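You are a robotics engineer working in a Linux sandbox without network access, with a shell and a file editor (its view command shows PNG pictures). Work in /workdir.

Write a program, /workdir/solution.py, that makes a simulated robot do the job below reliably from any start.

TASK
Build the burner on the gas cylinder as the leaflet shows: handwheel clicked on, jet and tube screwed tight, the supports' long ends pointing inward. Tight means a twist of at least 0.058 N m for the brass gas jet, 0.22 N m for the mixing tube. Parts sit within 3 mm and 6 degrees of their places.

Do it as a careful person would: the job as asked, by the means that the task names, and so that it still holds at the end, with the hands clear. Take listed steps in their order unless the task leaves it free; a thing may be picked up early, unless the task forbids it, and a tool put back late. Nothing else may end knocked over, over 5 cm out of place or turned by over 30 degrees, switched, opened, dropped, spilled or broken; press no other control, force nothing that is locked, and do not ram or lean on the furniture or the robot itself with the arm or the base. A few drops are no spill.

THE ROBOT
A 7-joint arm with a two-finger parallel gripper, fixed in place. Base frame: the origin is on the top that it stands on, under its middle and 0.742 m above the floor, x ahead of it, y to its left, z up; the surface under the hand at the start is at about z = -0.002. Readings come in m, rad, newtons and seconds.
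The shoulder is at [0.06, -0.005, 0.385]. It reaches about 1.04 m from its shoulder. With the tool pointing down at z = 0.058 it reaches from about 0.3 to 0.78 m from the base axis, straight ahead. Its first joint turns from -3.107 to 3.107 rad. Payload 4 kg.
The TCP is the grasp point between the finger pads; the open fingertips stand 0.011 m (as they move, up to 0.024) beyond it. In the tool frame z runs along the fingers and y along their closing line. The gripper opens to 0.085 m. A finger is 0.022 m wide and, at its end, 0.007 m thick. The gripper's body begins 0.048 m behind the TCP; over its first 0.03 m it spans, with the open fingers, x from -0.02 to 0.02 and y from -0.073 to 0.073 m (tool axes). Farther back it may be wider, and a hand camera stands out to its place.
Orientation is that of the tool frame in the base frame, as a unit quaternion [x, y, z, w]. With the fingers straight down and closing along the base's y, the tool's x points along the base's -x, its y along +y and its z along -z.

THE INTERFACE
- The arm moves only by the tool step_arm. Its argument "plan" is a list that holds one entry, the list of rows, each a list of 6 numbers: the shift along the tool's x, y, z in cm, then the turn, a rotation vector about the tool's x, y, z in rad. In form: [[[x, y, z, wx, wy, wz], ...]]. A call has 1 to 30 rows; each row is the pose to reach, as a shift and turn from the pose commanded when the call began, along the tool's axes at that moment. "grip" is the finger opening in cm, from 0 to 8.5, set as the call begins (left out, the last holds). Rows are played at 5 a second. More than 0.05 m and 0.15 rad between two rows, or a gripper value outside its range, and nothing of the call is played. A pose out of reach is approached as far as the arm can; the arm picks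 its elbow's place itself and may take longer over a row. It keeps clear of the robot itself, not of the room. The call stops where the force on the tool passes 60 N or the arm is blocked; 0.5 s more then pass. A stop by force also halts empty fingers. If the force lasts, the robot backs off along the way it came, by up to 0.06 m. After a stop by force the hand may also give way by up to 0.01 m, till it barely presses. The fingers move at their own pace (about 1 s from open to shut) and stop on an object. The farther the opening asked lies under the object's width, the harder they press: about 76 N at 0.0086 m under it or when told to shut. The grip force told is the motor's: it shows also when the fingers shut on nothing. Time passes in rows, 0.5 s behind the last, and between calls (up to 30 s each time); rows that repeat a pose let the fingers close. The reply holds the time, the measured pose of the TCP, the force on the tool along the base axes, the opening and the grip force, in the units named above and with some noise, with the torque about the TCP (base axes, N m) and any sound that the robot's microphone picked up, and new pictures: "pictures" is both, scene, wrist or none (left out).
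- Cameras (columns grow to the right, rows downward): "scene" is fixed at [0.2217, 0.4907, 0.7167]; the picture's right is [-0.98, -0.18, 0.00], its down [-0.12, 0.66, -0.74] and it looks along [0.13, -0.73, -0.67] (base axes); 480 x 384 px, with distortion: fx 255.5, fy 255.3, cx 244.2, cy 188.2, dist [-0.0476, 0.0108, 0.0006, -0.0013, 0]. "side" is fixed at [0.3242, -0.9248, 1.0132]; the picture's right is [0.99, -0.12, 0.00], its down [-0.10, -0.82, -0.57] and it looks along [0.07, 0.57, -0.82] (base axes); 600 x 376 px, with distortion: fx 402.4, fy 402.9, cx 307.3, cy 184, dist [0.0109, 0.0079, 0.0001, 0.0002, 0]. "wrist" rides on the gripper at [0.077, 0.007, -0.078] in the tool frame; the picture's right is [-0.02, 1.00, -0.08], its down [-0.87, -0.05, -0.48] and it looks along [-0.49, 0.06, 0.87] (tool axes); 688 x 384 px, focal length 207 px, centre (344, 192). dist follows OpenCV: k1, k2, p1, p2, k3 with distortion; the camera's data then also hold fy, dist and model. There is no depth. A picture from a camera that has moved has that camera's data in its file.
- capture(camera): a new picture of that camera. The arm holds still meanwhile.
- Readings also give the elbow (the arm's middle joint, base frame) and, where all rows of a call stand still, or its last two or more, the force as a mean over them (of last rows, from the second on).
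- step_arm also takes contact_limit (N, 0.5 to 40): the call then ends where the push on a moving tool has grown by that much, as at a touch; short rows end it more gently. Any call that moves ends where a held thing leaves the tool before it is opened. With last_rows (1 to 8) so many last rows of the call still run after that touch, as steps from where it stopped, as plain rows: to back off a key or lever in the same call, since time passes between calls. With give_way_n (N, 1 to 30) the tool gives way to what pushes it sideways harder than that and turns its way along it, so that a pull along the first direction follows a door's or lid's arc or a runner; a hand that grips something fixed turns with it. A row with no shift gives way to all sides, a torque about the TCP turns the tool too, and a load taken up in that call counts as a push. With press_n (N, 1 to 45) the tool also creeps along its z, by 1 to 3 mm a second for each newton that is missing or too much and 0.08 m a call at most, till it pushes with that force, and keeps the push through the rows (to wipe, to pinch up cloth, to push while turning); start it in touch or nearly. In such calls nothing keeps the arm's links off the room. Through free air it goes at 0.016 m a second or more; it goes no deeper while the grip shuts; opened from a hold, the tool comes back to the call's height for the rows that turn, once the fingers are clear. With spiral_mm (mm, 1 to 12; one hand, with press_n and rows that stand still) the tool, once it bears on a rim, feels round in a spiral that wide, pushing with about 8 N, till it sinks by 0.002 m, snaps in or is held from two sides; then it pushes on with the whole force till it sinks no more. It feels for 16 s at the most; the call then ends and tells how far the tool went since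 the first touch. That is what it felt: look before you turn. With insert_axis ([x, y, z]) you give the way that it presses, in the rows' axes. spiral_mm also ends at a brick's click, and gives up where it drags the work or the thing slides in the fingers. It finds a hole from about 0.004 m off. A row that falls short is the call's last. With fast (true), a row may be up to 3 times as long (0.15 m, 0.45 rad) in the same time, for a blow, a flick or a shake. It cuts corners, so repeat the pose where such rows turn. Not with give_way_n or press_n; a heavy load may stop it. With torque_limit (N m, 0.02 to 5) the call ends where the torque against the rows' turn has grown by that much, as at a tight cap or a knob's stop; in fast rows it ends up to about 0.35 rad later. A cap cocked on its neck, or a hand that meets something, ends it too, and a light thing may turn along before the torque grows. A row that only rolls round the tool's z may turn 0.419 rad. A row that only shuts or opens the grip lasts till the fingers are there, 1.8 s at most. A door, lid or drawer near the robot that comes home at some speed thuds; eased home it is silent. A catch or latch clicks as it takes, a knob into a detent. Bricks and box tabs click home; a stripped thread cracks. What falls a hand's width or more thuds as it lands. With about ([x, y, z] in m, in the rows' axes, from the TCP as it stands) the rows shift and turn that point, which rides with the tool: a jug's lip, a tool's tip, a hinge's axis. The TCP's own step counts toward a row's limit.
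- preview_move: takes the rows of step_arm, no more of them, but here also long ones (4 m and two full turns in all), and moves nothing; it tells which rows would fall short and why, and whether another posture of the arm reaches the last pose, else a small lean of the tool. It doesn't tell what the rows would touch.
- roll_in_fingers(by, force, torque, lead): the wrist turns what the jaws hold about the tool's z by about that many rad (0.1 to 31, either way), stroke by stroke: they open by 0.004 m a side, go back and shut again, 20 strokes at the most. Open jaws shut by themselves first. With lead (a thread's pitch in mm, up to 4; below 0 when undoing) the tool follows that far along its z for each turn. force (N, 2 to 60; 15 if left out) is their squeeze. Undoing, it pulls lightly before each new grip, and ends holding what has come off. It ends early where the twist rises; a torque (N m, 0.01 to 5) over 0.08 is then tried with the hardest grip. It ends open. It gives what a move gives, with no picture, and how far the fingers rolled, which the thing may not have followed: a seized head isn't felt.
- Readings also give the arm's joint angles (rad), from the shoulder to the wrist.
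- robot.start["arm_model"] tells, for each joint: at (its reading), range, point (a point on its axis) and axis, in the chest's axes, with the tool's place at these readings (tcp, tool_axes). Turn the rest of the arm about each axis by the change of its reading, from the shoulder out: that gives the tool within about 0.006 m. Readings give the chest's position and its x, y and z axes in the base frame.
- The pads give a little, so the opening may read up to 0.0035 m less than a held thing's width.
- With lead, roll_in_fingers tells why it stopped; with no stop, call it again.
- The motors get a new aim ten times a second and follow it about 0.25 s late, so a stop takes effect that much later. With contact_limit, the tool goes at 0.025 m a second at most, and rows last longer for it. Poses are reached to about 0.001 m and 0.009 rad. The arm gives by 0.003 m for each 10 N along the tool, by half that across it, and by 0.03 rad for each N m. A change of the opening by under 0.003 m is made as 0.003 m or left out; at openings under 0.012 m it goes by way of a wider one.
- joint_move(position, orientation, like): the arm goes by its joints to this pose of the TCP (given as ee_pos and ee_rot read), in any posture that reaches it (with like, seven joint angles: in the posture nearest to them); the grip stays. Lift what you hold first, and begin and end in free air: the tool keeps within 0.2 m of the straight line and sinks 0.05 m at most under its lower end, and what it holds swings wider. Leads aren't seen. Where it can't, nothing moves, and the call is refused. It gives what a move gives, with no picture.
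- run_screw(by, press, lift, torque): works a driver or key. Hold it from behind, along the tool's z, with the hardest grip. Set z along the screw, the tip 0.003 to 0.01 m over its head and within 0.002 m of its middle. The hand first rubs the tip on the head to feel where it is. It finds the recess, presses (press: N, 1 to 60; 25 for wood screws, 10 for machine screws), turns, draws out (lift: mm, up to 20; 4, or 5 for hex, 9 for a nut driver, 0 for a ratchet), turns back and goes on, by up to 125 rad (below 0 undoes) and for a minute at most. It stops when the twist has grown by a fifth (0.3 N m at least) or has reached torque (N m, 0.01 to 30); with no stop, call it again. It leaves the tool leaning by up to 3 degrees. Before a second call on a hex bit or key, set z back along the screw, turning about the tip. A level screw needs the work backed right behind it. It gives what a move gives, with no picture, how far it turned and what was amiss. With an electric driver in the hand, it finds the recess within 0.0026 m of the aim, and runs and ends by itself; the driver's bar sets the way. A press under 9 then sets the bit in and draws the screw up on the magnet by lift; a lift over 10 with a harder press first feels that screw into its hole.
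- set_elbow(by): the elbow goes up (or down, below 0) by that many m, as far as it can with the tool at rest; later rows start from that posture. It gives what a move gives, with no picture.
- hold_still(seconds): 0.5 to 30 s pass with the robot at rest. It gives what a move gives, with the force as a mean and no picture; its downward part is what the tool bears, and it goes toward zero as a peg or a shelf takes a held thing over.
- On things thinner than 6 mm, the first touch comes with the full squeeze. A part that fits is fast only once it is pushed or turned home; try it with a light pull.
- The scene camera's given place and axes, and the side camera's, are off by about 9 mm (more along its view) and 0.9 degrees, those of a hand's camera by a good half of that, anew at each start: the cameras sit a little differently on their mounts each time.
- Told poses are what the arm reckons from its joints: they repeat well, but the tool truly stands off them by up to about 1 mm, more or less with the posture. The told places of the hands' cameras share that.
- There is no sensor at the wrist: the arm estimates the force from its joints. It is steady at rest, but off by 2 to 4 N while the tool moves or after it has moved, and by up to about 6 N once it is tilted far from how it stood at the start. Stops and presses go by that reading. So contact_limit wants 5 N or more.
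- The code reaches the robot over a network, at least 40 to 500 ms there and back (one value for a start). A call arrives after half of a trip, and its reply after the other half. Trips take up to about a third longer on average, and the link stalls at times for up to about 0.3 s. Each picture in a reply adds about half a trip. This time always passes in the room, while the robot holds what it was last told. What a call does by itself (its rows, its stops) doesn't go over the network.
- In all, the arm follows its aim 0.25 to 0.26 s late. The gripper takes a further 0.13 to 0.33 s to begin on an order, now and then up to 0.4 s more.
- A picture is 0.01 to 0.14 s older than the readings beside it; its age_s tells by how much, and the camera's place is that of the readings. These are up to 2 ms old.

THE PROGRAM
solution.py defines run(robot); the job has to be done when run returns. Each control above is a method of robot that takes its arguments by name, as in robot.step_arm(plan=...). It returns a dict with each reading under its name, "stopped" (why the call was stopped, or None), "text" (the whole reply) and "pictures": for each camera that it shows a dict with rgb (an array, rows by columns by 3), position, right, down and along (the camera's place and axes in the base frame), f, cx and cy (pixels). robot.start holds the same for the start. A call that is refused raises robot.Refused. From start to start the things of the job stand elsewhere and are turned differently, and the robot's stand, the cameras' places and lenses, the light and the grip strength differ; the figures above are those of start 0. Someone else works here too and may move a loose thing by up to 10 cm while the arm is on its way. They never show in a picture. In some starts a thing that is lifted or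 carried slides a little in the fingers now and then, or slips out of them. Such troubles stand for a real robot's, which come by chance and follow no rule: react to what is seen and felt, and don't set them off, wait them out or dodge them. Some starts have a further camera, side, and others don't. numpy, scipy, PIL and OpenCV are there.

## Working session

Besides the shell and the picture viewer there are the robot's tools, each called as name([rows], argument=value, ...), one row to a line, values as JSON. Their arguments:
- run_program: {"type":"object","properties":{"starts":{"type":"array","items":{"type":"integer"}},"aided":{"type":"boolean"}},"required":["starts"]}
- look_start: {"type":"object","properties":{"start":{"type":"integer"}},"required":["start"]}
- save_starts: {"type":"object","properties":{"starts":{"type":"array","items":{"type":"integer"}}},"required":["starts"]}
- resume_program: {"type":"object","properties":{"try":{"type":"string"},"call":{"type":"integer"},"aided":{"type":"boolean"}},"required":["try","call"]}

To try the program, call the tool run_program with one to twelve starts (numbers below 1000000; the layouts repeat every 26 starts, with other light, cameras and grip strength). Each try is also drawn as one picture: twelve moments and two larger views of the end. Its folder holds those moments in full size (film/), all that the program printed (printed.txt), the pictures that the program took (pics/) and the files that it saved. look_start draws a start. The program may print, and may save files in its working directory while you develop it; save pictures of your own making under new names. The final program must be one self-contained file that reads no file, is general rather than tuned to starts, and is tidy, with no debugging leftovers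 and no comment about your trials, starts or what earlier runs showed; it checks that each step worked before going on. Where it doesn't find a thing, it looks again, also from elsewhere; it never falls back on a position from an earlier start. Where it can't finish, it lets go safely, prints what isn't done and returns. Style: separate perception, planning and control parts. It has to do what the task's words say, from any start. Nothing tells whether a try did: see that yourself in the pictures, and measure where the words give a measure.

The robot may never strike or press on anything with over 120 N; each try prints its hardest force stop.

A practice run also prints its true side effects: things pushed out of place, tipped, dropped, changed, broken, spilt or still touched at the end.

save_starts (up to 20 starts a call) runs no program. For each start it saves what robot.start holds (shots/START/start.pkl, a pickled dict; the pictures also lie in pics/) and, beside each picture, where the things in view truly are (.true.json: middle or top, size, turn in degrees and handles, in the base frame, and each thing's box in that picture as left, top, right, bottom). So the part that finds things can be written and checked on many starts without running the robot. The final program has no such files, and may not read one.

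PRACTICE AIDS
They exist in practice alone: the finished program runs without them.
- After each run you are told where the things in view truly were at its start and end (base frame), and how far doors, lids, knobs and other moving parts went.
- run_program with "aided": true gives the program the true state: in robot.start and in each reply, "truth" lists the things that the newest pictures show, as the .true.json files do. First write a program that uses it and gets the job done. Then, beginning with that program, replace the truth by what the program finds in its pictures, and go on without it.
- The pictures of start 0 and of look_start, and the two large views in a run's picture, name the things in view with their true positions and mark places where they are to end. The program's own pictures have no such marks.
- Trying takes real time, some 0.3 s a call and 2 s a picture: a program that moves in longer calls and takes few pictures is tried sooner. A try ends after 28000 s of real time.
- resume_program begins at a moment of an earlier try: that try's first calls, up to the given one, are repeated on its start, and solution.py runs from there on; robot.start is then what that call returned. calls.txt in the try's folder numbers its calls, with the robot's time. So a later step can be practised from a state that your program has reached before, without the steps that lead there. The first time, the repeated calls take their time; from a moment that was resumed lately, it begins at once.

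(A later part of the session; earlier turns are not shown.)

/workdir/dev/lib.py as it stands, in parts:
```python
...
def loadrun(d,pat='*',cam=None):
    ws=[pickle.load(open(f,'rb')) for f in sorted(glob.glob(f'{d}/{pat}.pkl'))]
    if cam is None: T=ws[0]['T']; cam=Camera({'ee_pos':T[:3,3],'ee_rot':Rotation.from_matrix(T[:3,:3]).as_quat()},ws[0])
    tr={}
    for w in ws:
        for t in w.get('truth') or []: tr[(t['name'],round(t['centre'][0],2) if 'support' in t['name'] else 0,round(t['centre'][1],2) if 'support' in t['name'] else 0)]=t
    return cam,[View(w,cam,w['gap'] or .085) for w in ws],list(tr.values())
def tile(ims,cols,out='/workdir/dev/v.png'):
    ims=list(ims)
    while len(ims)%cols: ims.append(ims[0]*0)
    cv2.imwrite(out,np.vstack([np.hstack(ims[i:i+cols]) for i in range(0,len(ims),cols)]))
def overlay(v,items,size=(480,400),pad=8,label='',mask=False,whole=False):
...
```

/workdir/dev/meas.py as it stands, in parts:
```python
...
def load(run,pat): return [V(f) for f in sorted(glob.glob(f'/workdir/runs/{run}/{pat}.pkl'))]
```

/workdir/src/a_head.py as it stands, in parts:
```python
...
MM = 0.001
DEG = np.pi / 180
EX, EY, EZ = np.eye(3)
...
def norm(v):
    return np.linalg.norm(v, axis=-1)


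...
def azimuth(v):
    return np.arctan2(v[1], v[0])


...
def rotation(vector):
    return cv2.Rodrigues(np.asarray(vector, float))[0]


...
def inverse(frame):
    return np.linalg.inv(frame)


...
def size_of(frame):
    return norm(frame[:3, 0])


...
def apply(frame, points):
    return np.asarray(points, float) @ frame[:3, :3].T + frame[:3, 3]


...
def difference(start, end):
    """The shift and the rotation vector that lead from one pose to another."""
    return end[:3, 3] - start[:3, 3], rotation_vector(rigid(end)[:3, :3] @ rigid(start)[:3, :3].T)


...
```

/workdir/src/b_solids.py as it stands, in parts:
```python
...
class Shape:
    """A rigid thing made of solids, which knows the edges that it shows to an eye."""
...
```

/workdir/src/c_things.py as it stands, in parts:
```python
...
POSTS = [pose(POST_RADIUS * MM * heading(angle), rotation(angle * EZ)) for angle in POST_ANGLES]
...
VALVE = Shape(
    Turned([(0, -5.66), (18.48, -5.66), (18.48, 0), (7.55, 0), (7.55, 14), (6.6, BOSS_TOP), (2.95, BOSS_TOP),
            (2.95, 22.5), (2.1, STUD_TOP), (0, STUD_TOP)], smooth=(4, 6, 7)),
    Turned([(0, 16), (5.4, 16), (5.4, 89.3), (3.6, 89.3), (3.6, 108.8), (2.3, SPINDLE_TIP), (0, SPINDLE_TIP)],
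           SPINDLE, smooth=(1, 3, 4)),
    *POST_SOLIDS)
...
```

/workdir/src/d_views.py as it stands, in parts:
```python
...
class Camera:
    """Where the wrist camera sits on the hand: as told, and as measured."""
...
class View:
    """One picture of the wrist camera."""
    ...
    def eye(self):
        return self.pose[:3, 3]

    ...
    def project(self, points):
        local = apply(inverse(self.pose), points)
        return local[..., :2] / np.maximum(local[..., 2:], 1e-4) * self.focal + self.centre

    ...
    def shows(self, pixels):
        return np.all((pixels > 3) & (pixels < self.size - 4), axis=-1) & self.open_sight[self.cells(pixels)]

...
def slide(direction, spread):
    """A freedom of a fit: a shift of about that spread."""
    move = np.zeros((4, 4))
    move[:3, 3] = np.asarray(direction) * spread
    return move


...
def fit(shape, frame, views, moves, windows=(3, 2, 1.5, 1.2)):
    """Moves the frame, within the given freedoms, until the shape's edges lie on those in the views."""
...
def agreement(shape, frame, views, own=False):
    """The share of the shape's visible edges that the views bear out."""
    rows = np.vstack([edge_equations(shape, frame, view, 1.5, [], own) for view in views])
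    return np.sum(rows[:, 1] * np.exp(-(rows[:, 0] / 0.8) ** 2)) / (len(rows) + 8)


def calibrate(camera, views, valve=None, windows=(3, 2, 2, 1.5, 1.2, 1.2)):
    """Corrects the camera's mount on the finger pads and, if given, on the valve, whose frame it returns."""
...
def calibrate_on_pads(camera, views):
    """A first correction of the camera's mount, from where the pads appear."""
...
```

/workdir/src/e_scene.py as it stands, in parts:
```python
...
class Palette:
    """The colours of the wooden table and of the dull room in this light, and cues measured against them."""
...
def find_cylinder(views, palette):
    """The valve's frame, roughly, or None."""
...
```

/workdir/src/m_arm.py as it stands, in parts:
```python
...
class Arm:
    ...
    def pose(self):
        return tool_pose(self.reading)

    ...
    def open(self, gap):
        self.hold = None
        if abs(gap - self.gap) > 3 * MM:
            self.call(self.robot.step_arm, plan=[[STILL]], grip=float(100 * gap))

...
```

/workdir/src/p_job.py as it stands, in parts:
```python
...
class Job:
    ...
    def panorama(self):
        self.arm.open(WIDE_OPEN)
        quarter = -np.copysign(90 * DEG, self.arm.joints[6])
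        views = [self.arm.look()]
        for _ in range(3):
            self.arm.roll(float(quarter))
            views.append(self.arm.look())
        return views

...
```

run_program(starts=[52,53,54,55], aided=true)

```text
start 52: the program ran to its end; ended at 117 s after 62 calls; force stops 0; side effects: none; picture: runs/017_start52/film.png
truly, at the start (base frame, m): wind shield middle [0.615, -0.287, 0.011], turned -41.0 degrees; brass burner head middle [0.506, -0.12, 0.012], turned 146.0 degrees; black burner cap middle [0.39, -0.586, 0.007], turned 8.0 degrees; pan support middle [0.281, -0.108, 0.064], turned -42.0 degrees; pan support middle [0.32, -0.065, 0.064], turned -42.0 degrees; pan support middle [0.359, -0.022, 0.064], turned -42.0 degrees; red handwheel middle [0.351, -0.469, 0.026], turned 151.0 degrees; brass gas jet middle [0.559, -0.481, 0.005], turned 48.0 degrees; mixing tube middle [0.673, -0.497, 0.012], turned -152.0 degrees; parts board middle [0.306, -0.446, 0.011], turned -29.0 degrees
truly, at the end (base frame, m): wind shield middle [0.615, -0.287, 0.011], turned -41.0 degrees; brass burner head middle [0.506, -0.12, 0.012], turned 146.0 degrees; black burner cap middle [0.39, -0.586, 0.007], turned 8.0 degrees; pan support middle [0.281, -0.108, 0.064], turned -42.0 degrees; pan support middle [0.32, -0.065, 0.064], turned -42.0 degrees; pan support middle [0.359, -0.022, 0.064], turned -42.0 degrees; red handwheel middle [0.351, -0.469, 0.026], turned 151.0 degrees; brass gas jet middle [0.559, -0.481, 0.005], turned 48.0 degrees; mixing tube middle [0.673, -0.497, 0.012], turned -152.0 degrees; slotted block middle [0.327, -0.072, 0.018], turned -42.0 degrees; leaflet middle [0.447, 0.156, 0.128],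 turned -59.0 degrees; parts board middle [0.306, -0.446, 0.011], turned -29.0 degrees
  #5 t4 step_arm out of reach, approached as far as the arm can: row 1 (row 1: joint 6, 7 at its end (1 is at the shoulder); short by 0.001 m and 0 [2.5, -2.1, 1.2]
  #7 t5 step_arm out of reach, approached as far as the arm can: row 1 (row 1: joint 6, 7 at its end (1 is at the shoulder); short by 0.001 m and 0 [2.1, -1.7, 0.9]
valve [ 0.383 -0.217  0.182] 0.9826550738069029 level 0.9723366202896155 true [-2.0, -2.0, -2.0, -2.0] scale 1.0 t 65.1 32
close burner cap [33, 35] 71.2
close handwheel [37, 39] 75.6
close gas jet [42, 44] 82.6
close mixing tube [46, 48] 88.0
close wind shield [50, 52] 94.1
close burner head [54, 57] 111.5
close block [60, 62] 117.3
calls 63 sim 117.3 cpu 16

start 53: the program ran to its end; ended at 117 s after 63 calls; force stops 0; side effects: none; picture: runs/017_start53/film.png
truly, at the start (base frame, m): wind shield middle [0.328, 0.254, 0.011], turned -52.0 degrees; brass burner head middle [0.361, -0.1, 0.012], turned -51.0 degrees; black burner cap middle [0.502, -0.103, 0.007], turned 29.0 degrees; pan support middle [0.554, 0.493, 0.063], turned -142.0 degrees; pan support middle [0.589, 0.449, 0.063], turned -142.0 degrees; pan support middle [0.623, 0.405, 0.063], turned -142.0 degrees; red handwheel middle [0.369, 0.007, 0.025], turned 62.0 degrees; brass gas jet middle [0.494, -0.032, 0.006], turned -113.0 degrees; mixing tube middle [0.471, 0.308, 0.012], turned 9.0 degrees; parts board middle [0.381, 0.057, 0.011], turned -119.0 degrees
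truly, at the end (base frame, m): wind shield middle [0.328, 0.254, 0.011], turned -52.0 degrees; brass burner head middle [0.361, -0.1, 0.012], turned -51.0 degrees; black burner cap middle [0.502, -0.103, 0.007], turned 29.0 degrees; pan support middle [0.554, 0.493, 0.063], turned -142.0 degrees; pan support middle [0.589, 0.449, 0.063], turned -142.0 degrees; pan support middle [0.623, 0.405, 0.063], turned -142.0 degrees; red handwheel middle [0.369, 0.007, 0.025], turned 62.0 degrees; mixing tube middle [0.471, 0.308, 0.012], turned 9.0 degrees; parts board middle [0.381, 0.057, 0.011], turned -119.0 degrees; slotted block middle [0.581, 0.443, 0.018], turned -142.0 degrees
  #3 t2 step_arm out of reach, approached as far as the arm can: row 4 (row 4: joint 6, 7 at its end (1 is at the shoulder); short by 0.001 m and 0 [-0.8, 3.4, -1.2]
  #5 t3 step_arm out of reach, approached as far as the arm can: row 1 (row 1: joint 6, 7 at its end (1 is at the shoulder); short by 0.001 m and 0 [-0.7, 3.9, -1.3]
  #7 t4 step_arm out of reach, approached as far as the arm can: row 1 (row 1: joint 6, 7 at its end (1 is at the shoulder); short by 0.001 m and 0 [-1.2, 3.9, -2.5]
valve [0.517 0.166 0.164] 0.9824876642688287 level -17.1654826316463 true [-1.0, -1.0, -1.0, -1.0] scale 0.9695121951219512 t 55.7 32
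close burner head [34, 36] 64.8
close burner cap [38, 40] 70.5
close gas jet [42, 44] 79.6
close handwheel [46, 48] 84.8
close mixing tube [52, 54] 96.6
close block [57, 59] 106.3
close wind shield [61, 63] 117.2
calls 64 sim 117.2 cpu 15

start 54: the program ran to its end; ended at 148 s after 67 calls; force stops 0; side effects: none; picture: runs/017_start54/film.png
truly, at the start (base frame, m): wind shield middle [0.31, 0.019, 0.005], turned 3.0 degrees; brass burner head middle [0.176, -0.327, 0.006], turned -17.0 degrees; black burner cap middle [0.205, -0.189, 0.0], turned 91.0 degrees; pan support middle [0.41, -0.668, 0.059], turned 92.0 degrees; pan support middle [0.352, -0.671, 0.059], turned 92.0 degrees; pan support middle [0.293, -0.673, 0.059], turned 92.0 degrees; red handwheel middle [0.548, -0.248, 0.019], turned -83.0 degrees; brass gas jet middle [0.446, -0.298, -0.001], turned 33.0 degrees; mixing tube middle [0.486, -0.119, 0.006], turned -125.0 degrees
truly, at the end (base frame, m): wind shield middle [0.31, 0.019, 0.005], turned 3.0 degrees; brass burner head middle [0.176, -0.327, 0.006], turned -17.0 degrees; black burner cap middle [0.205, -0.189, 0.0], turned 91.0 degrees; pan support middle [0.41, -0.668, 0.059], turned 92.0 degrees; pan support middle [0.352, -0.671, 0.059], turned 92.0 degrees; pan support middle [0.293, -0.673, 0.059], turned 92.0 degrees; red handwheel middle [0.548, -0.248, 0.019], turned -83.0 degrees; brass gas jet middle [0.446, -0.298, -0.001], turned 33.0 degrees; mixing tube middle [0.486, -0.119, 0.006], turned -125.0 degrees; parts board middle [0.546, -0.3, 0.005], turned 99.0 degrees
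  #5 t6 step_arm out of reach, approached as far as the arm can: row 2 (row 2: joint 6, 7 at its end (1 is at the shoulder); short by 0.001 m and 0 [0.2, 0.4, -1.1]
  #7 t7 step_arm out of reach, approached as far as the arm can: row 1 (row 1: joint 6, 7 at its end (1 is at the shoulder); short by 0.001 m and 0 [0.1, 0.2, -0.2]
  #17 REFUSED joint_move it found no way there; nothing moved
  #19 REFUSED joint_move it found no way there; nothing moved
  #21 REFUSED joint_move it found no way there; nothing moved
valve [ 0.31  -0.411  0.178] 0.989320042401512 level -4.0589364571595175 true [-8.0, -8.0, -8.0, -8.0] scale 1.0121951219512195 t 80.9 38
close block [39, 41] 89.5
close burner head [44, 46] 109.2
close burner cap [48, 50] 115.7
close gas jet [53, 55] 126.1
close handwheel [57, 59] 133.5
close mixing tube [61, 63] 141.5
close wind shield [65, 67] 147.7
calls 68 sim 147.7 cpu 14

start 55: the program ran to its end; ended at 125 s after 61 calls; force stops 0; side effects: none; picture: runs/017_start55/film.png
truly, at the start (base frame, m): wind shield middle [0.374, 0.484, 0.006], turned 163.0 degrees; brass burner head middle [0.56, 0.316, 0.007], turned 143.0 degrees; black burner cap middle [0.644, 0.517, 0.001], turned -140.0 degrees; pan support middle [-0.004, 0.292, 0.061], turned -11.0 degrees; pan support middle [0.006, 0.35, 0.061], turned -11.0 degrees; pan support middle [0.017, 0.409, 0.061], turned -11.0 degrees; red handwheel middle [0.467, 0.218, 0.021], turned 166.0 degrees; brass gas jet middle [0.589, 0.194, 0.0], turned -146.0 degrees; mixing tube middle [0.63, 0.372, 0.007], turned 18.0 degrees; leaflet middle [-0.066, 0.584, 0.126], turned 5.0 degrees; slotted block middle [0.016, 0.348, 0.013], turned -11.0 degrees
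truly, at the end (base frame, m): wind shield middle [0.374, 0.484, 0.006], turned 163.0 degrees; brass burner head middle [0.56, 0.316, 0.007], turned 143.0 degrees; black burner cap middle [0.644, 0.517, 0.001], turned -140.0 degrees; pan support middle [-0.004, 0.292, 0.061], turned -11.0 degrees; pan support middle [0.006, 0.35, 0.061], turned -11.0 degrees; pan support middle [0.017, 0.409, 0.061], turned -11.0 degrees; red handwheel middle [0.467, 0.218, 0.021], turned 166.0 degrees; brass gas jet middle [0.589, 0.194, 0.0], turned -146.0 degrees; mixing tube middle [0.63, 0.372, 0.007], turned 18.0 degrees; slotted block middle [0.016, 0.348, 0.013], turned -11.0 degrees; leaflet middle [-0.066, 0.584, 0.126], turned 5.0 degrees; parts board middle [0.415, 0.23, 0.006], turned -14.0 degrees
  #5 t5 step_arm out of reach, approached as far as the arm can: row 4 (row 4: joint 6, 7 at its end (1 is at the shoulder); short by 0.002 m and 0 [1.4, -0.1, 0.5]
  #7 t6 step_arm out of reach, approached as far as the arm can: row 1 (row 1: joint 6, 7 at its end (1 is at the shoulder); short by 0.001 m and 0 [1.1, 0.8, 0.5]
valve [0.236 0.298 0.182] 1.0042044887017207 level -3.1164814889319548 true [-7.0, -7.0, -7.0, -7.0] scale 1.024390243902439 t 76.8 32
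close gas jet [34, 36] 86.1
close handwheel [38, 40] 92.0
close burner head [42, 44] 98.1
close mixing tube [46, 48] 103.3
close burner cap [50, 52] 108.1
close wind shield [54, 56] 114.2
close block [59, 61] 124.2
calls 62 sim 124.2 cpu 14
```

```bash
cd /workdir && sed -i 's/quarter = -np.copysign/quarter = np.copysign/' src/p_job.py && cd dev && cat >> lib.py <<'EOF'
def loadlog(d):
    L=pickle.load(open(f'/workdir/runs/{d}/log.pkl','rb'))
    for n,k,o in L:
        if isinstance(o,dict):
            for p in o['pictures'].values(): p['rgb']=cv2.imdecode(p['rgb'],1)
    return L
def logviews(d):
    "camera, {call number: view}, truth by name"
    L=loadlog(d); cam=Camera(L[0][2],L[1][2]['pictures']['wrist']); gap=L[0][2]['finger_gap']; V={}; T={}
    for i,(n,k,o) in enumerate(L):
        if not isinstance(o,dict): continue
        if n=='capture':
            V[i]=View(o['pictures']['wrist'],cam,min(gap,.085)); V[i].truth=o.get('truth') or []
            for nm in {t['name'] for t in V[i].truth}:
                ts=[t for t in V[i].truth if t['name']==nm]
                if len(ts)>=len(T.get(nm,[])): T[nm]=ts
        else: gap=o['finger_gap']
    return cam,V,T
class Replay:
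    class Refused(Exception): pass
    def __init__(s,d,strict=True): s.L=loadlog(d); s.i=0; s.start=s.L[0][2]; s.t=0
    def __getattr__(s,n):
        def f(**k):
            s.i+=1; m,kk,o=s.L[s.i]
            assert m==n,('replay diverged',s.i,m,n)
            if isinstance(o,str): raise s.Refused(o)
            s.t=o.get('time') or s.t
            return o
        return f
EOF
cat > t10.py <<'EOF'
from lib import *
cam,V,T=logviews(sys.argv[1]); vs=list(V.values())[1:]; print(list(V))
calibrate_on_pads(cam,vs[:2]); pal=Palette(vs[:4]); val=find_cylinder(vs[:4],pal)
def st(n): print(n,val[:3,3]/MM,size_of(val),azimuth(val[:,0])/DEG,np.r_[difference(cam.told_mount,cam.mount)]*1000,[round(agreement(VALVE,val,[v]),2) for v in vs[:15]])
st('found'); val=calibrate(cam,vs[:10],val); st('ov'); val=calibrate(cam,vs[:15],val); st('close'); val=calibrate(cam,vs[10:15],val); st('close')
tile([overlay(v,[(VALVE,val)],size=(500,400)) for v in vs[9:15]],3)
EOF
python t10.py 017_start52 | sed 's/np.float64//g'; python -c "
from lib import *
c=np.load('corr0.npy'); print(c)"
```

```text
[1, 2, 4, 6, 8, 11, 13, 15, 17, 19, 21, 23, 25, 27, 29, 31, 33, 35, 37, 39, 42, 44, 46, 48, 50, 52, 54, 57, 60, 62]
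found [ 384.841 -212.709  175.759] 1.006688377086015 -145.28252860602112 [-4.996 -6.198  1.751  4.087 -0.681 -2.308] [(0.65), (0.69), (0.65), (0.66), (0.31), (0.35), (0.35), (0.24), (0.45), (0.24), (0.31), (0.24), (0.2), (0.41), (0.3)]
ov [ 383.064 -216.837  181.913] 0.9809022260952743 -145.25205868587219 [-4.537 -6.101  2.338  4.562 -7.886 -1.343] [(0.64), (0.7), (0.65), (0.66), (0.48), (0.63), (0.66), (0.62), (0.67), (0.71), (0.69), (0.66), (0.65), (0.69), (0.52)]
close [ 383.368 -216.635  181.781] 0.9826550738069029 -145.30002874214688 [-4.617 -6.04   2.282  4.334 -6.778 -0.857] [(0.63), (0.71), (0.64), (0.66), (0.48), (0.63), (0.67), (0.58), (0.66), (0.71), (0.7), (0.7), (0.7), (0.68), (0.65)]
close [ 383.448 -216.629  181.768] 0.9834325318854412 -145.1146755559595 [-4.721 -6.429  2.164  3.301 -5.873 -4.078] [(0.49), (0.61), (0.51), (0.51), (0.43), (0.51), (0.59), (0.53), (0.6), (0.52), (0.69), (0.7), (0.7), (0.67), (0.68)]
[[ 1.     0.003  0.001  0.002]
 [-0.003  1.    -0.001  0.005]
 [-0.001  0.001  1.    -0.003]
 [ 0.     0.     0.     1.   ]]
```

View /workdir/dev/v.png

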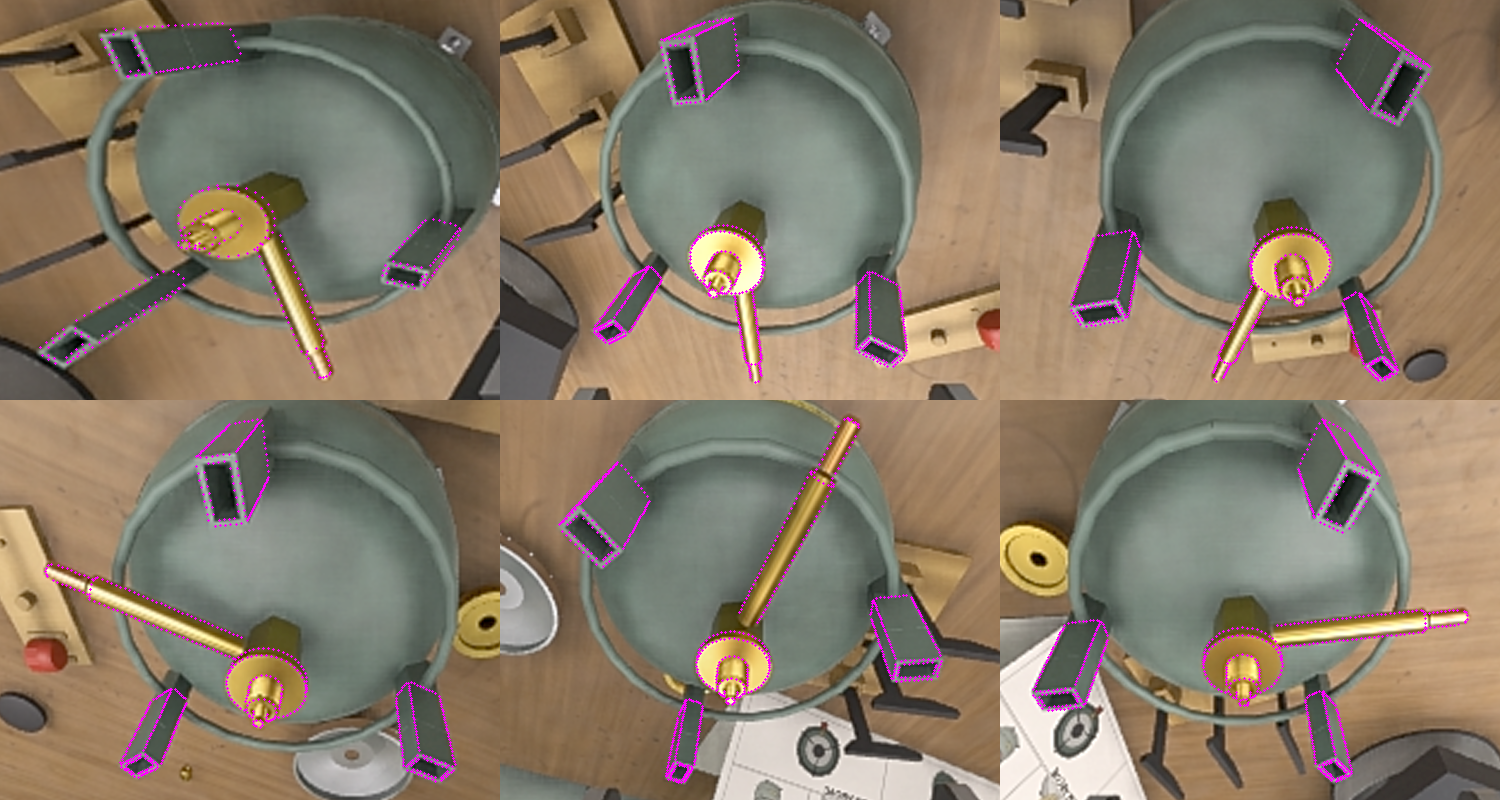

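```bash
cd /workdir/dev && cat > t11.py <<'EOF'
from lib import *
print([os.path.basename(f) for f in sorted(glob.glob('../runs/005_start0/*.pkl'))])
print([os.path.basename(f) for f in sorted(glob.glob('../runs/006_start0/*.pkl'))])
for d in ('005','006'):
    cam,vs,tr=loadrun('../runs/%s_start0'%d); cam.mount=cam.told_mount@np.load('corr0.npy')
    val=pose((0.38314,-0.21629,0.1823),rotation(EZ*-145.2*DEG))
    vs=[v for v in vs if agreement(VALVE,val,[v])>.3]
    if not vs: continue
    def st(n): print(n,val[:3,3]/MM,size_of(val),azimuth(val[:,0])/DEG,np.r_[difference(cam.told_mount,cam.mount)]*1000,np.array([round(agreement(VALVE,val,[v]),2) for v in vs[:15]]))
    st('0'); val=calibrate(cam,vs,val); st('1'); val=calibrate(cam,vs,val); st('2'); print(vs[0].focal)
cam,V,T=logviews('017_start52'); print(V[1].focal)
for n,t in T.items(): print(t[0])
EOF
python t11.py
```

```text
['000_valve.pkl', '001_valve.pkl', '002_valve.pkl', '003_valve.pkl', '004_valve.pkl', '005_valve.pkl', '006_sp.pkl', '007_sp.pkl', '008_sp.pkl', '009_sp.pkl', '010_wheel.pkl', '011_wheel.pkl', '012_wheel.pkl', '013_cap.pkl', '014_jet.pkl', '015_jet.pkl', '016_jet.pkl', '017_tube.pkl', '018_tube.pkl', '019_tube.pkl', '020_shield.pkl', '021_head.pkl', '022_sup.pkl', '023_sup.pkl']
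['000_hx.pkl', '001_hy.pkl', '002_hz.pkl', '003_g.pkl', '004_g.pkl', '005_g.pkl', '006_g.pkl', '007_gw.pkl', '008_gw.pkl', '009_gw.pkl', '010_gw.pkl', '011_gw.pkl', '012_gw.pkl', '013_gw.pkl', '014_valve.pkl', '015_valve.pkl', '016_valve.pkl', '017_valve.pkl', '018_valve.pkl', '019_valve.pkl', '020_valve.pkl', '021_valve.pkl', '022_valve.pkl', '023_valve.pkl', '024_valve.pkl', '025_valve.pkl', '026_valve.pkl', '027_valve.pkl', '028_sup.pkl', '029_sup.pkl', '030_sup.pkl', '031_sup.pkl', '032_sup.pkl', '033_head.pkl', '034_head.pkl', '035_head.pkl', '036_shield.pkl', '037_shield.pkl', '038_shield.pkl', '039_cap.pkl', '040_cap.pkl', '041_cap.pkl', '042_tube.pkl', '043_tube.pkl', '044_tube.pkl']Traceback (most recent call last):
  File "/workdir/dev/t11.py", line 5, in <module>
    cam,vs,tr=loadrun('../runs/%s_start0'%d); cam.mount=cam.told_mount@np.load('corr0.npy')
              ~~~~~~~^^^^^^^^^^^^^^^^^^^^^^^
  File "/workdir/dev/lib.py", line 6, in loadrun
    if cam is None: T=ws[0]['T']; cam=Camera({'ee_pos':T[:3,3],'ee_rot':Rotation.from_matrix(T[:3,:3]).as_quat()},ws[0])
                      ~~~~~^^^^^
KeyError: 'T'
```

```bash
cd /workdir/dev && sed -i "s/('005','006')/('006',)/; /basename/d" t11.py && python t11.py
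```

```text
0 [ 383.14 -216.29  182.3 ] 1.0 -145.2 [-1.681 -4.341  3.211 -0.669 -3.074 -0.694] [0.55 0.55 0.58 0.55 0.56 0.58 0.48 0.59 0.52 0.5  0.46 0.56 0.61 0.47 0.44]
1 [ 383.072 -216.286  182.355] 0.9798370287470771 -145.2896842238762 [-1.723 -4.302  3.171 -0.093 -1.742  0.069] [0.68 0.67 0.68 0.64 0.68 0.69 0.59 0.61 0.54 0.61 0.57 0.57 0.62 0.55 0.56]
2 [ 383.072 -216.286  182.357] 0.9798007076064634 -145.28976758576962 [-1.721 -4.299  3.173 -0.089 -1.74   0.079] [0.68 0.67 0.68 0.64 0.68 0.69 0.59 0.61 0.54 0.61 0.57 0.57 0.62 0.55 0.56]
206.6
180.8
{'name': 'black burner cap', 'centre': [0.39, -0.586, 0.007], 'size': [0.056, 0.056, 0.016], 'yaw': 8.0, 'tilt': 0, 'foot_top_z': [-0.002, 0.015]}
{'name': 'brass gas jet', 'centre': [0.559, -0.481, 0.005], 'size': [0.014, 0.014, 0.017], 'yaw': 48.0, 'tilt': 90, 'foot_top_z': [-0.002, 0.012]}
{'name': 'mixing tube', 'centre': [0.673, -0.497, 0.012], 'size': [0.031, 0.029, 0.053], 'yaw': -152.0, 'tilt': 94, 'foot_top_z': [-0.005, 0.029]}
{'name': 'red handwheel', 'centre': [0.351, -0.469, 0.026], 'size': [0.033, 0.031, 0.024], 'yaw': 151.0, 'tilt': 90, 'foot_top_z': [0.01, 0.041]}
{'name': 'wind shield', 'centre': [0.615, -0.287, 0.011], 'size': [0.126, 0.126, 0.025], 'yaw': -41.0, 'tilt': 0, 'foot_top_z': [-0.002, 0.024]}
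{'name': 'brass burner head', 'centre': [0.506, -0.12, 0.012], 'size': [0.056, 0.056, 0.027], 'yaw': 146.0, 'tilt': 0, 'foot_top_z': [-0.002, 0.025]}
{'name': 'parts board', 'centre': [0.306, -0.446, 0.011], 'size': [0.145, 0.062, 0.025], 'yaw': -29.0, 'tilt': 0, 'foot_top_z': [-0.002, 0.024]}
{'name': 'pan support', 'centre': [0.281, -0.108, 0.064], 'size': [0.072, 0.006, 0.106], 'yaw': -42.0, 'tilt': 3, 'foot_top_z': [0.009, 0.12]}
{'name': 'leaflet', 'centre': [0.447, 0.156, 0.128], 'size': [0.41, 0.188, 0.259], 'yaw': -59.0, 'tilt': 0, 'foot_top_z': [-0.002, 0.257]}
{'name': 'slotted block', 'centre': [0.327, -0.072, 0.018], 'size': [0.101, 0.164, 0.039], 'yaw': -42.0, 'tilt': 0, 'foot_top_z': [-0.002, 0.037]}
```

```bash
cd /workdir/dev && cat meas.py | head -60; grep -n "86\|110" m*.py | cut -c1-220 | head
```

```text
"dev tool: fit shape parameters and the camera correction to saved views"
import pickle,glob,sys
exec(open('/workdir/src/a_head.py').read()); exec(open('/workdir/src/b_solids.py').read())
np.set_printoptions(precision=3,suppress=True,linewidth=200)
class V:
    corr=np.eye(4)
    def __init__(s,f):
        w=pickle.load(open(f,'rb')); s.w=w; s.name=f.split('/')[-1][:-4]
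        s.told=pose(w['position'],Rotation.from_matrix(np.array([w['right'],w['down'],w['along']]).T).as_matrix())
        s.f=w['f']; s.c=np.array([w['cx'],w['cy']])-0.5; s.im=w['rgb'].astype(np.float32); s.gap=w['gap'] if w['gap'] is not None else 0.085
        g=cv2.GaussianBlur(s.im.max(2),(0,0),1)<42
        g[:190]=0
        l,n=ndimage.label(g); m=np.isin(l,[k for k in np.unique(l[-1]) if k])
        for poly in ([(218,208),(246,208),(248,250),(215,305),(165,285)],[(386,200),(415,200),(470,262),(420,290),(386,245)]):
            m=cv2.fillPoly(m.astype(np.uint8),[np.array(poly)],1)
        s.mask=cv2.dilate(m,np.ones((9,9)))>0
    @property
    def cam(s): return s.told@V.corr
    def proj(s,P,cam=None):
        c=apply(inverse(s.cam if cam is None else cam),P); return c[...,:2]/c[...,2:]*s.f+s.c
    def ray(s,uv):
        return s.cam[:3,3],unit(s.cam[:3,:3]@np.r_[(np.array(uv)-s.c)/s.f,1])
    def onz(s,uv,z):
        o,d=s.ray(uv); return o+d*(z-o[2])/d[2]
def tri(rs):
    A=0;b=0
    for o,d in rs:
        M=np.eye(3)-np.outer(d,d);A=A+M;b=b+M@o
    return np.linalg.solve(A,b)
def search(v,uv,n,w):
    o=np.arange(-w-1,w+1.01,0.25); t=np.c_[-n[:,1],n[:,0]]
    prof=0
    for k in (-1,0,1):
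        xy=(uv[:,None]+o[None,:,None]*n[:,None]+k*t[:,None]).astype(np.float32)
        prof=prof+cv2.remap(v.im,xy[...,0],xy[...,1],cv2.INTER_CUBIC)/3
    g=norm(ndimage.gaussian_filter1d(prof,2,axis=1,order=1))*4
    pk=(g[:,1:-1]>=g[:,:-2])&(g[:,1:-1]>g[:,2:])&(np.abs(o[1:-1])<=w)
    sc=pk*g[:,1:-1]/(g[:,1:-1]+25)*np.exp(-0.5*(o[1:-1]/(0.7*w))**2)
    i=sc.argmax(1)+1; r=np.arange(len(i)); a,b,c=g[r,i-1],g[r,i],g[r,i+1]
    d=o[i]+0.25*np.clip(0.5*(a-c)/(a-2*b+c-1e-9),-.5,.5)
    return d,np.where(sc.max(1)>0,b*b/(b*b+12**2),0)
def raw(solids,eye,sp):
    return [(apply(s.place,p),d@s.place[:3,:3].T) for s in solids for p,d in s.edges(apply(inverse(s.place),eye),sp)]
def fit(build,par,free,views,wins=(4,3,2,2,1.5,1.5,1.2,1.2),cam=False,sp=0.002,usemask=True,quiet=False):
    "build(par,view)->(Shape,pose)"
    par=dict(par)
    for w in wins:
        Js=[];rs=[];ws=[];per=[]
        for v in views:
            sh,T=build(par,v); eye=apply(inverse(T),v.cam[:3,3])
            e0=raw(sh.solids,eye,sp); P=np.vstack([e[0] for e in e0]); D=np.vstack([e[1] for e in e0])
            ok=~sh.hides(P,eye); W=apply(T,P); uv=v.proj(W); tt=v.proj(W+D@T[:3,:3].T*1e-3)-uv
            ok&=(uv[:,0]>4)&(uv[:,0]<683)&(uv[:,1]>4)&(uv[:,1]<379)&(norm(tt)>0.25*v.f*1e-3/norm(W-v.cam[:3,3]))
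            if usemask: ok&=~v.mask[np.clip(uv[:,1].astype(int),0,383),np.clip(uv[:,0].astype(int),0,687)]
            if hasattr(build,'keep'): ok&=build.keep(par,P)
            v.pts=uv[ok]
            if ok.sum()<3: continue
            tt=unit(tt[ok]); n=np.c_[tt[:,1],-tt[:,0]]; uv=uv[ok]
            d,wt=search(v,uv,n,w); J=[]
            for k in free:
m1.py:31:for P in (tri([a.ray((175,111.9)),b.ray((226.9,193.1)),c.ray((396.9,165.6))]),tri([a.ray((440.6,86.9)),b.ray((401.9,170.6))]),tri([a.ray((331.9,214.4)),c.ray((221.9,186.9))]),tri([a.ray((234.4,183.1)),c.ray((307
m2.py:5:p=dict(x=383.14,y=-216.29,z=182.36,yaw=-145.22,ft=5.5,fr=18.47,br=7.5,bh=15.5,sr=2.96,sh=24.5,r1=5.4,l1=91.5,r2=3.7,l2=109.5,sz=-21.06,pr=86.85,pa=10.1,pb=6.21,ph=9.87,ma=8.05,mb=4.18)
m3.py:27:   dict(x=390,y=-586,z=Z,h1=5,r=28,h2=15,r2=26.5,h=16.4),load('006_start0','*cap')+load('005_start0','013*'),(1,3),fixed=('z','h2','r2','h'),sp=0.002)
meas.py:14:        for poly in ([(218,208),(246,208),(248,250),(215,305),(165,285)],[(386,200),(415,200),(470,262),(420,290),(386,245)]):
```

```bash
cd /workdir/dev && cat m2.py | cut -c1-260; cat > t11.py <<'EOF'
from lib import *
cam,vs,tr=loadrun('../runs/006_start0','*valve'); cam.mount=cam.told_mount@np.load('corr0.npy')
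val=pose((0.38314,-0.21629,0.1823),rotation(EZ*-145.2*DEG))
for sol in ([VALVE.solids[0]],[VALVE.solids[1]],VALVE.solids[2:4],VALVE.solids[4:6],VALVE.solids[6:8]):
    sh=Shape(*sol); f=fit(sh,val,vs,[slide(a,.01) for a in np.eye(3)]); print(sh.middle/MM,apply(inverse(val),f[:3,3])/MM,agreement(sh,val,vs),agreement(sh,f,vs))
EOF
python t11.py; python m2.py | tail -5 | cut -c1-900
```

```text
from meas import *
src=open('m1.py').read(); exec(src[src.index('def build'):src.index("a,b,c=load")])
V.corr=np.load('corr0.npy')
vs=load('006_start0','*_valve')+load('005_start0','00[0-9]*')+load('005_start0','02[123]*')
p=dict(x=383.14,y=-216.29,z=182.36,yaw=-145.22,ft=5.5,fr=18.47,br=7.5,bh=15.5,sr=2.96,sh=24.5,r1=5.4,l1=91.5,r2=3.7,l2=109.5,sz=-21.06,pr=86.85,pa=10.1,pb=6.21,ph=9.87,ma=8.05,mb=4.18)
p=fit(build,p,list(p),vs,wins=(1.2,1.2,1.2,1.2,1.2,1.2,1,1),cam=True,sp=0.002)
np.save('corr0.npy',V.corr); pickle.dump(p,open('cyl0.pkl','wb'))
import copy
out=[]
for keep,ids in ((lambda p,P:(norm(P[:,:2])<0.012),(6,13,-3,-1)),(lambda p,P:(P[:,0]>0.085),(0,1,11,16))):
    build.keep=keep
    fit(build,p,['x'],[vs[i] for i in ids],wins=(1,),sp=0.001,quiet=True); out+=[copy.copy(vs[i]) for i in ids]
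show(out,size=(450,400),cols=4,pad=4)
[0.   0.   8.92] [ 0.032 -0.049  0.045] 0.7348595128748638 0.7378428255529818
[ 63.15   0.   -21.07] [-0.507 -0.013 -0.142] 0.7986318321931962 0.8157945278513937
[ 43.4    75.171 -17.6  ] [-0.863 -1.613 -0.162] 0.4955280899856486 0.6845449018617169
[-86.8   0.  -17.6] [ 1.889 -0.014 -0.065] 0.45516811341590074 0.6089359732477388
[ 43.4   -75.171 -17.6  ] [-0.867  1.535  0.029] 0.49820185368625225 0.6602118238592937
{'x': 383.14, 'y': -216.29, 'z': 182.26, 'yaw': -145.2, 'ft': 5.66, 'fr': 18.49, 'br': 7.61, 'bh': 13.98, 'sr': 2.91, 'sh': 24.99, 'r1': 5.43, 'l1': 90.0, 'r2': 3.73, 'l2': 110.93, 'sz': -21.07, 'pr': 86.76, 'pa': 9.85, 'pb': 6.25, 'ph': 9.73, 'ma': 8.43, 'mb': 4.18} rms [0.36 0.42 0.35 0.38 0.43 0.36 0.42 0.31 0.32 0.39 0.51 0.29 0.3  0.35 0.42 0.33 0.31 0.36 0.36 0.41 0.39 0.41 0.41 0.42 0.43 0.4  0.48]
cam [ 1.699  4.703 -2.628] [ 0.037  0.035 -0.177]
```

```bash
cd /workdir/dev && sed -n '/^def build/,/^a,b,c/p' m1.py | cut -c1-300; python - <<'EOF'
from lib import *
print(POSTS[0]); print(VALVE.solids[2].outline, VALVE.solids[2].place)
cam,vs,tr=loadrun('../runs/006_start0','*valve'); cam.mount=cam.told_mount@np.load('corr0.npy')
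val=pose((0.38314,-0.21629,0.1823),rotation(EZ*-145.2*DEG))
ims=[]
for k in (2,4,6):
    sh=Shape(*VALVE.solids[k:k+2]); c=apply(val,sh.middle+EZ*.02)
    ok=sorted([v for v in vs if v.shows(v.project(c))],key=lambda v:norm(v.eye-c))[:4]
    ims+=[overlay(v,[(sh,val)],size=(360,300)) for v in ok]
tile(ims,4)
EOF
```

```text
def build(p,v):
    S=[Turned([(0,-p['ft']),(p['fr'],-p['ft']),(p['fr'],0),(p['br'],0),(p['br'],p['bh']),(p['sr'],p['bh']),(p['sr'],p['sh']),(0,p['sh'])]),
       Turned([(0,14),(p['r1'],14),(p['r1'],p['l1']),(p['r2'],p['l1']),(p['r2'],p['l2']-3.5),(p['r2']*0.72,p['l2']-1),(0,p['l2'])],pose(EZ*p['sz']*MM,axes_from(EX,EZ)),smooth=(1,4,5))]
    for a in (60,180,-60):
        pl=pose(heading(a*DEG)*p['pr']*MM,rotation(EZ*a*DEG))
        S+=[Prism(rectangle(-p['pa'],p['pa'],-p['pb'],p['pb']),-28,p['ph'],pl),Mouth(rectangle(-p['ma'],p['ma'],-p['mb'],p['mb']),p['ph'],pl)]
    return Shape(*S),pose(np.array([p['x'],p['y'],p['z']])*MM,rotation(EZ*p['yaw']*DEG))
build.keep=lambda p,P: ~((abs(P[:,2]+0.028)<1e-6))
a,b,c=load('006_start0','02[016]_valve')
[[ 0.5   -0.866  0.     0.043]
 [ 0.866  0.5    0.     0.075]
 [ 0.     0.     1.     0.   ]
 [ 0.     0.     0.     1.   ]]
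[[-0.01  -0.006]
 [ 0.01  -0.006]
 [ 0.01   0.006]
 [-0.01   0.006]] [[ 0.5   -0.866  0.     0.043]
 [ 0.866  0.5    0.     0.075]
 [ 0.     0.     1.     0.   ]
 [ 0.     0.     0.     1.   ]]
```

View /workdir/dev/v.png

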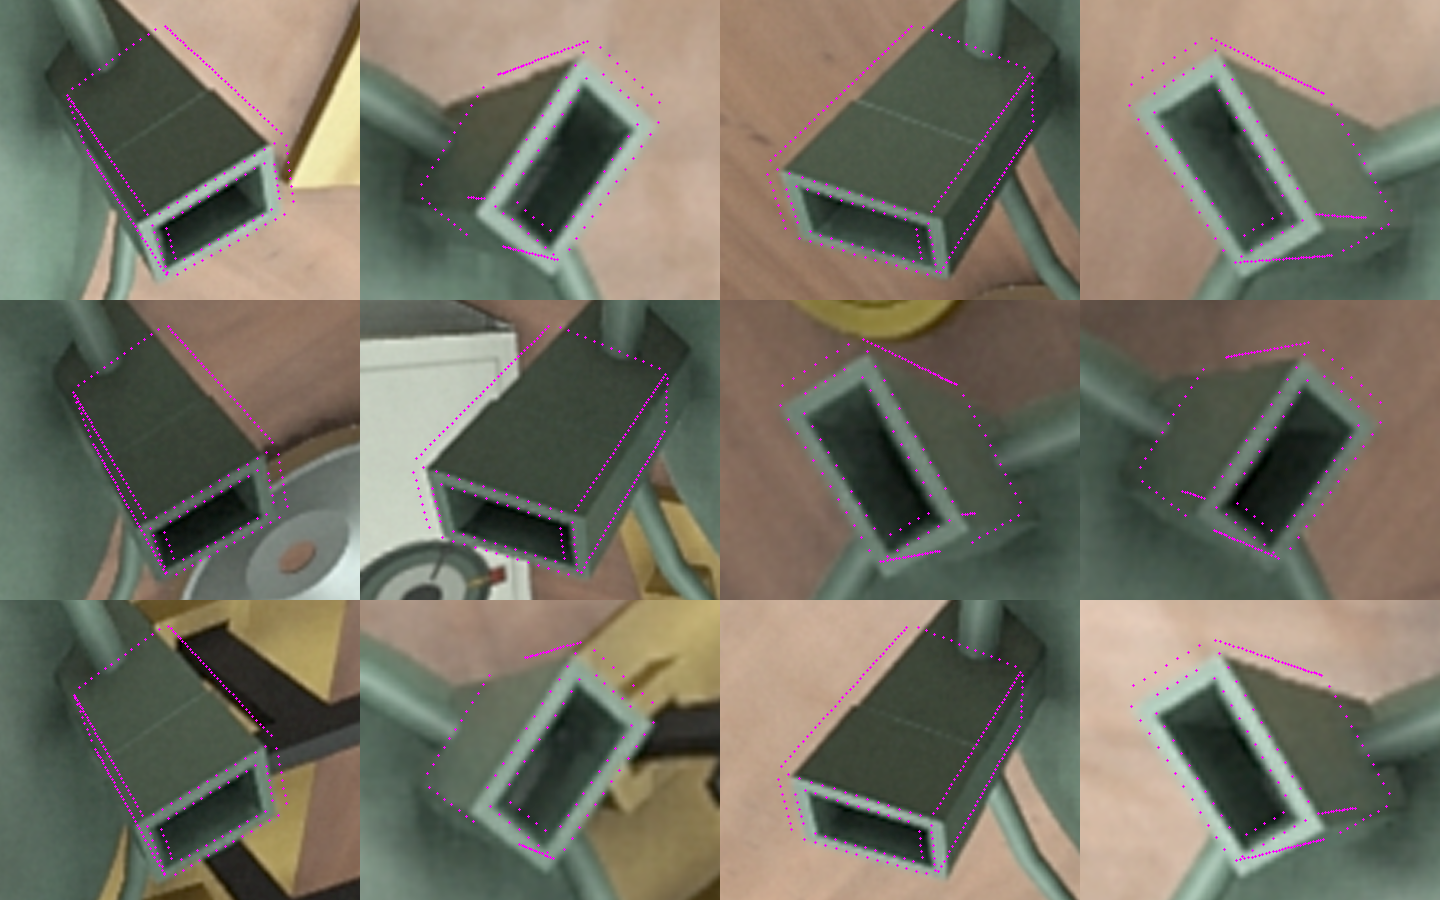

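```bash
cd /workdir/dev && sed -i 's/pr=86.85/pr=84.95/' m2.py && python m2.py | cut -c1-700; python m2.py | cut -c1-330
```

```text
{'x': 383.14, 'y': -216.29, 'z': 182.27, 'yaw': -145.22, 'ft': 5.66, 'fr': 18.48, 'br': 7.61, 'bh': 13.99, 'sr': 2.91, 'sh': 24.96, 'r1': 5.42, 'l1': 89.83, 'r2': 3.72, 'l2': 110.82, 'sz': -20.97, 'pr': 84.96, 'pa': 10.0, 'pb': 6.15, 'ph': 9.7, 'ma': 8.02, 'mb': 4.18} rms [0.31 0.3  0.29 0.32 0.36 0.3  0.42 0.29 0.3  0.38 0.45 0.29 0.28 0.36 0.3  0.32 0.3  0.3  0.32 0.37 0.37 0.38 0.36 0.41 0.37 0.34 0.43]
cam [ 1.744  4.626 -2.559] [ 0.004  0.02  -0.172]
{'x': 383.14, 'y': -216.29, 'z': 182.27, 'yaw': -145.22, 'ft': 5.66, 'fr': 18.48, 'br': 7.61, 'bh': 13.99, 'sr': 2.91, 'sh': 24.97, 'r1': 5.42, 'l1': 89.93, 'r2': 3.72, 'l2': 110.83, 'sz': -20.98, 'pr': 84.96, 'pa': 10.0, 'pb': 6.15, 'ph': 9.7, 'ma': 8.02, 'mb': 4.18} rms [0.31 0.3  0.29 0.33 0.36 0.31 0.42 0.29 0.3  0.38 0.45 0
cam [ 1.746  4.626 -2.559] [ 0.005  0.02  -0.172]
```

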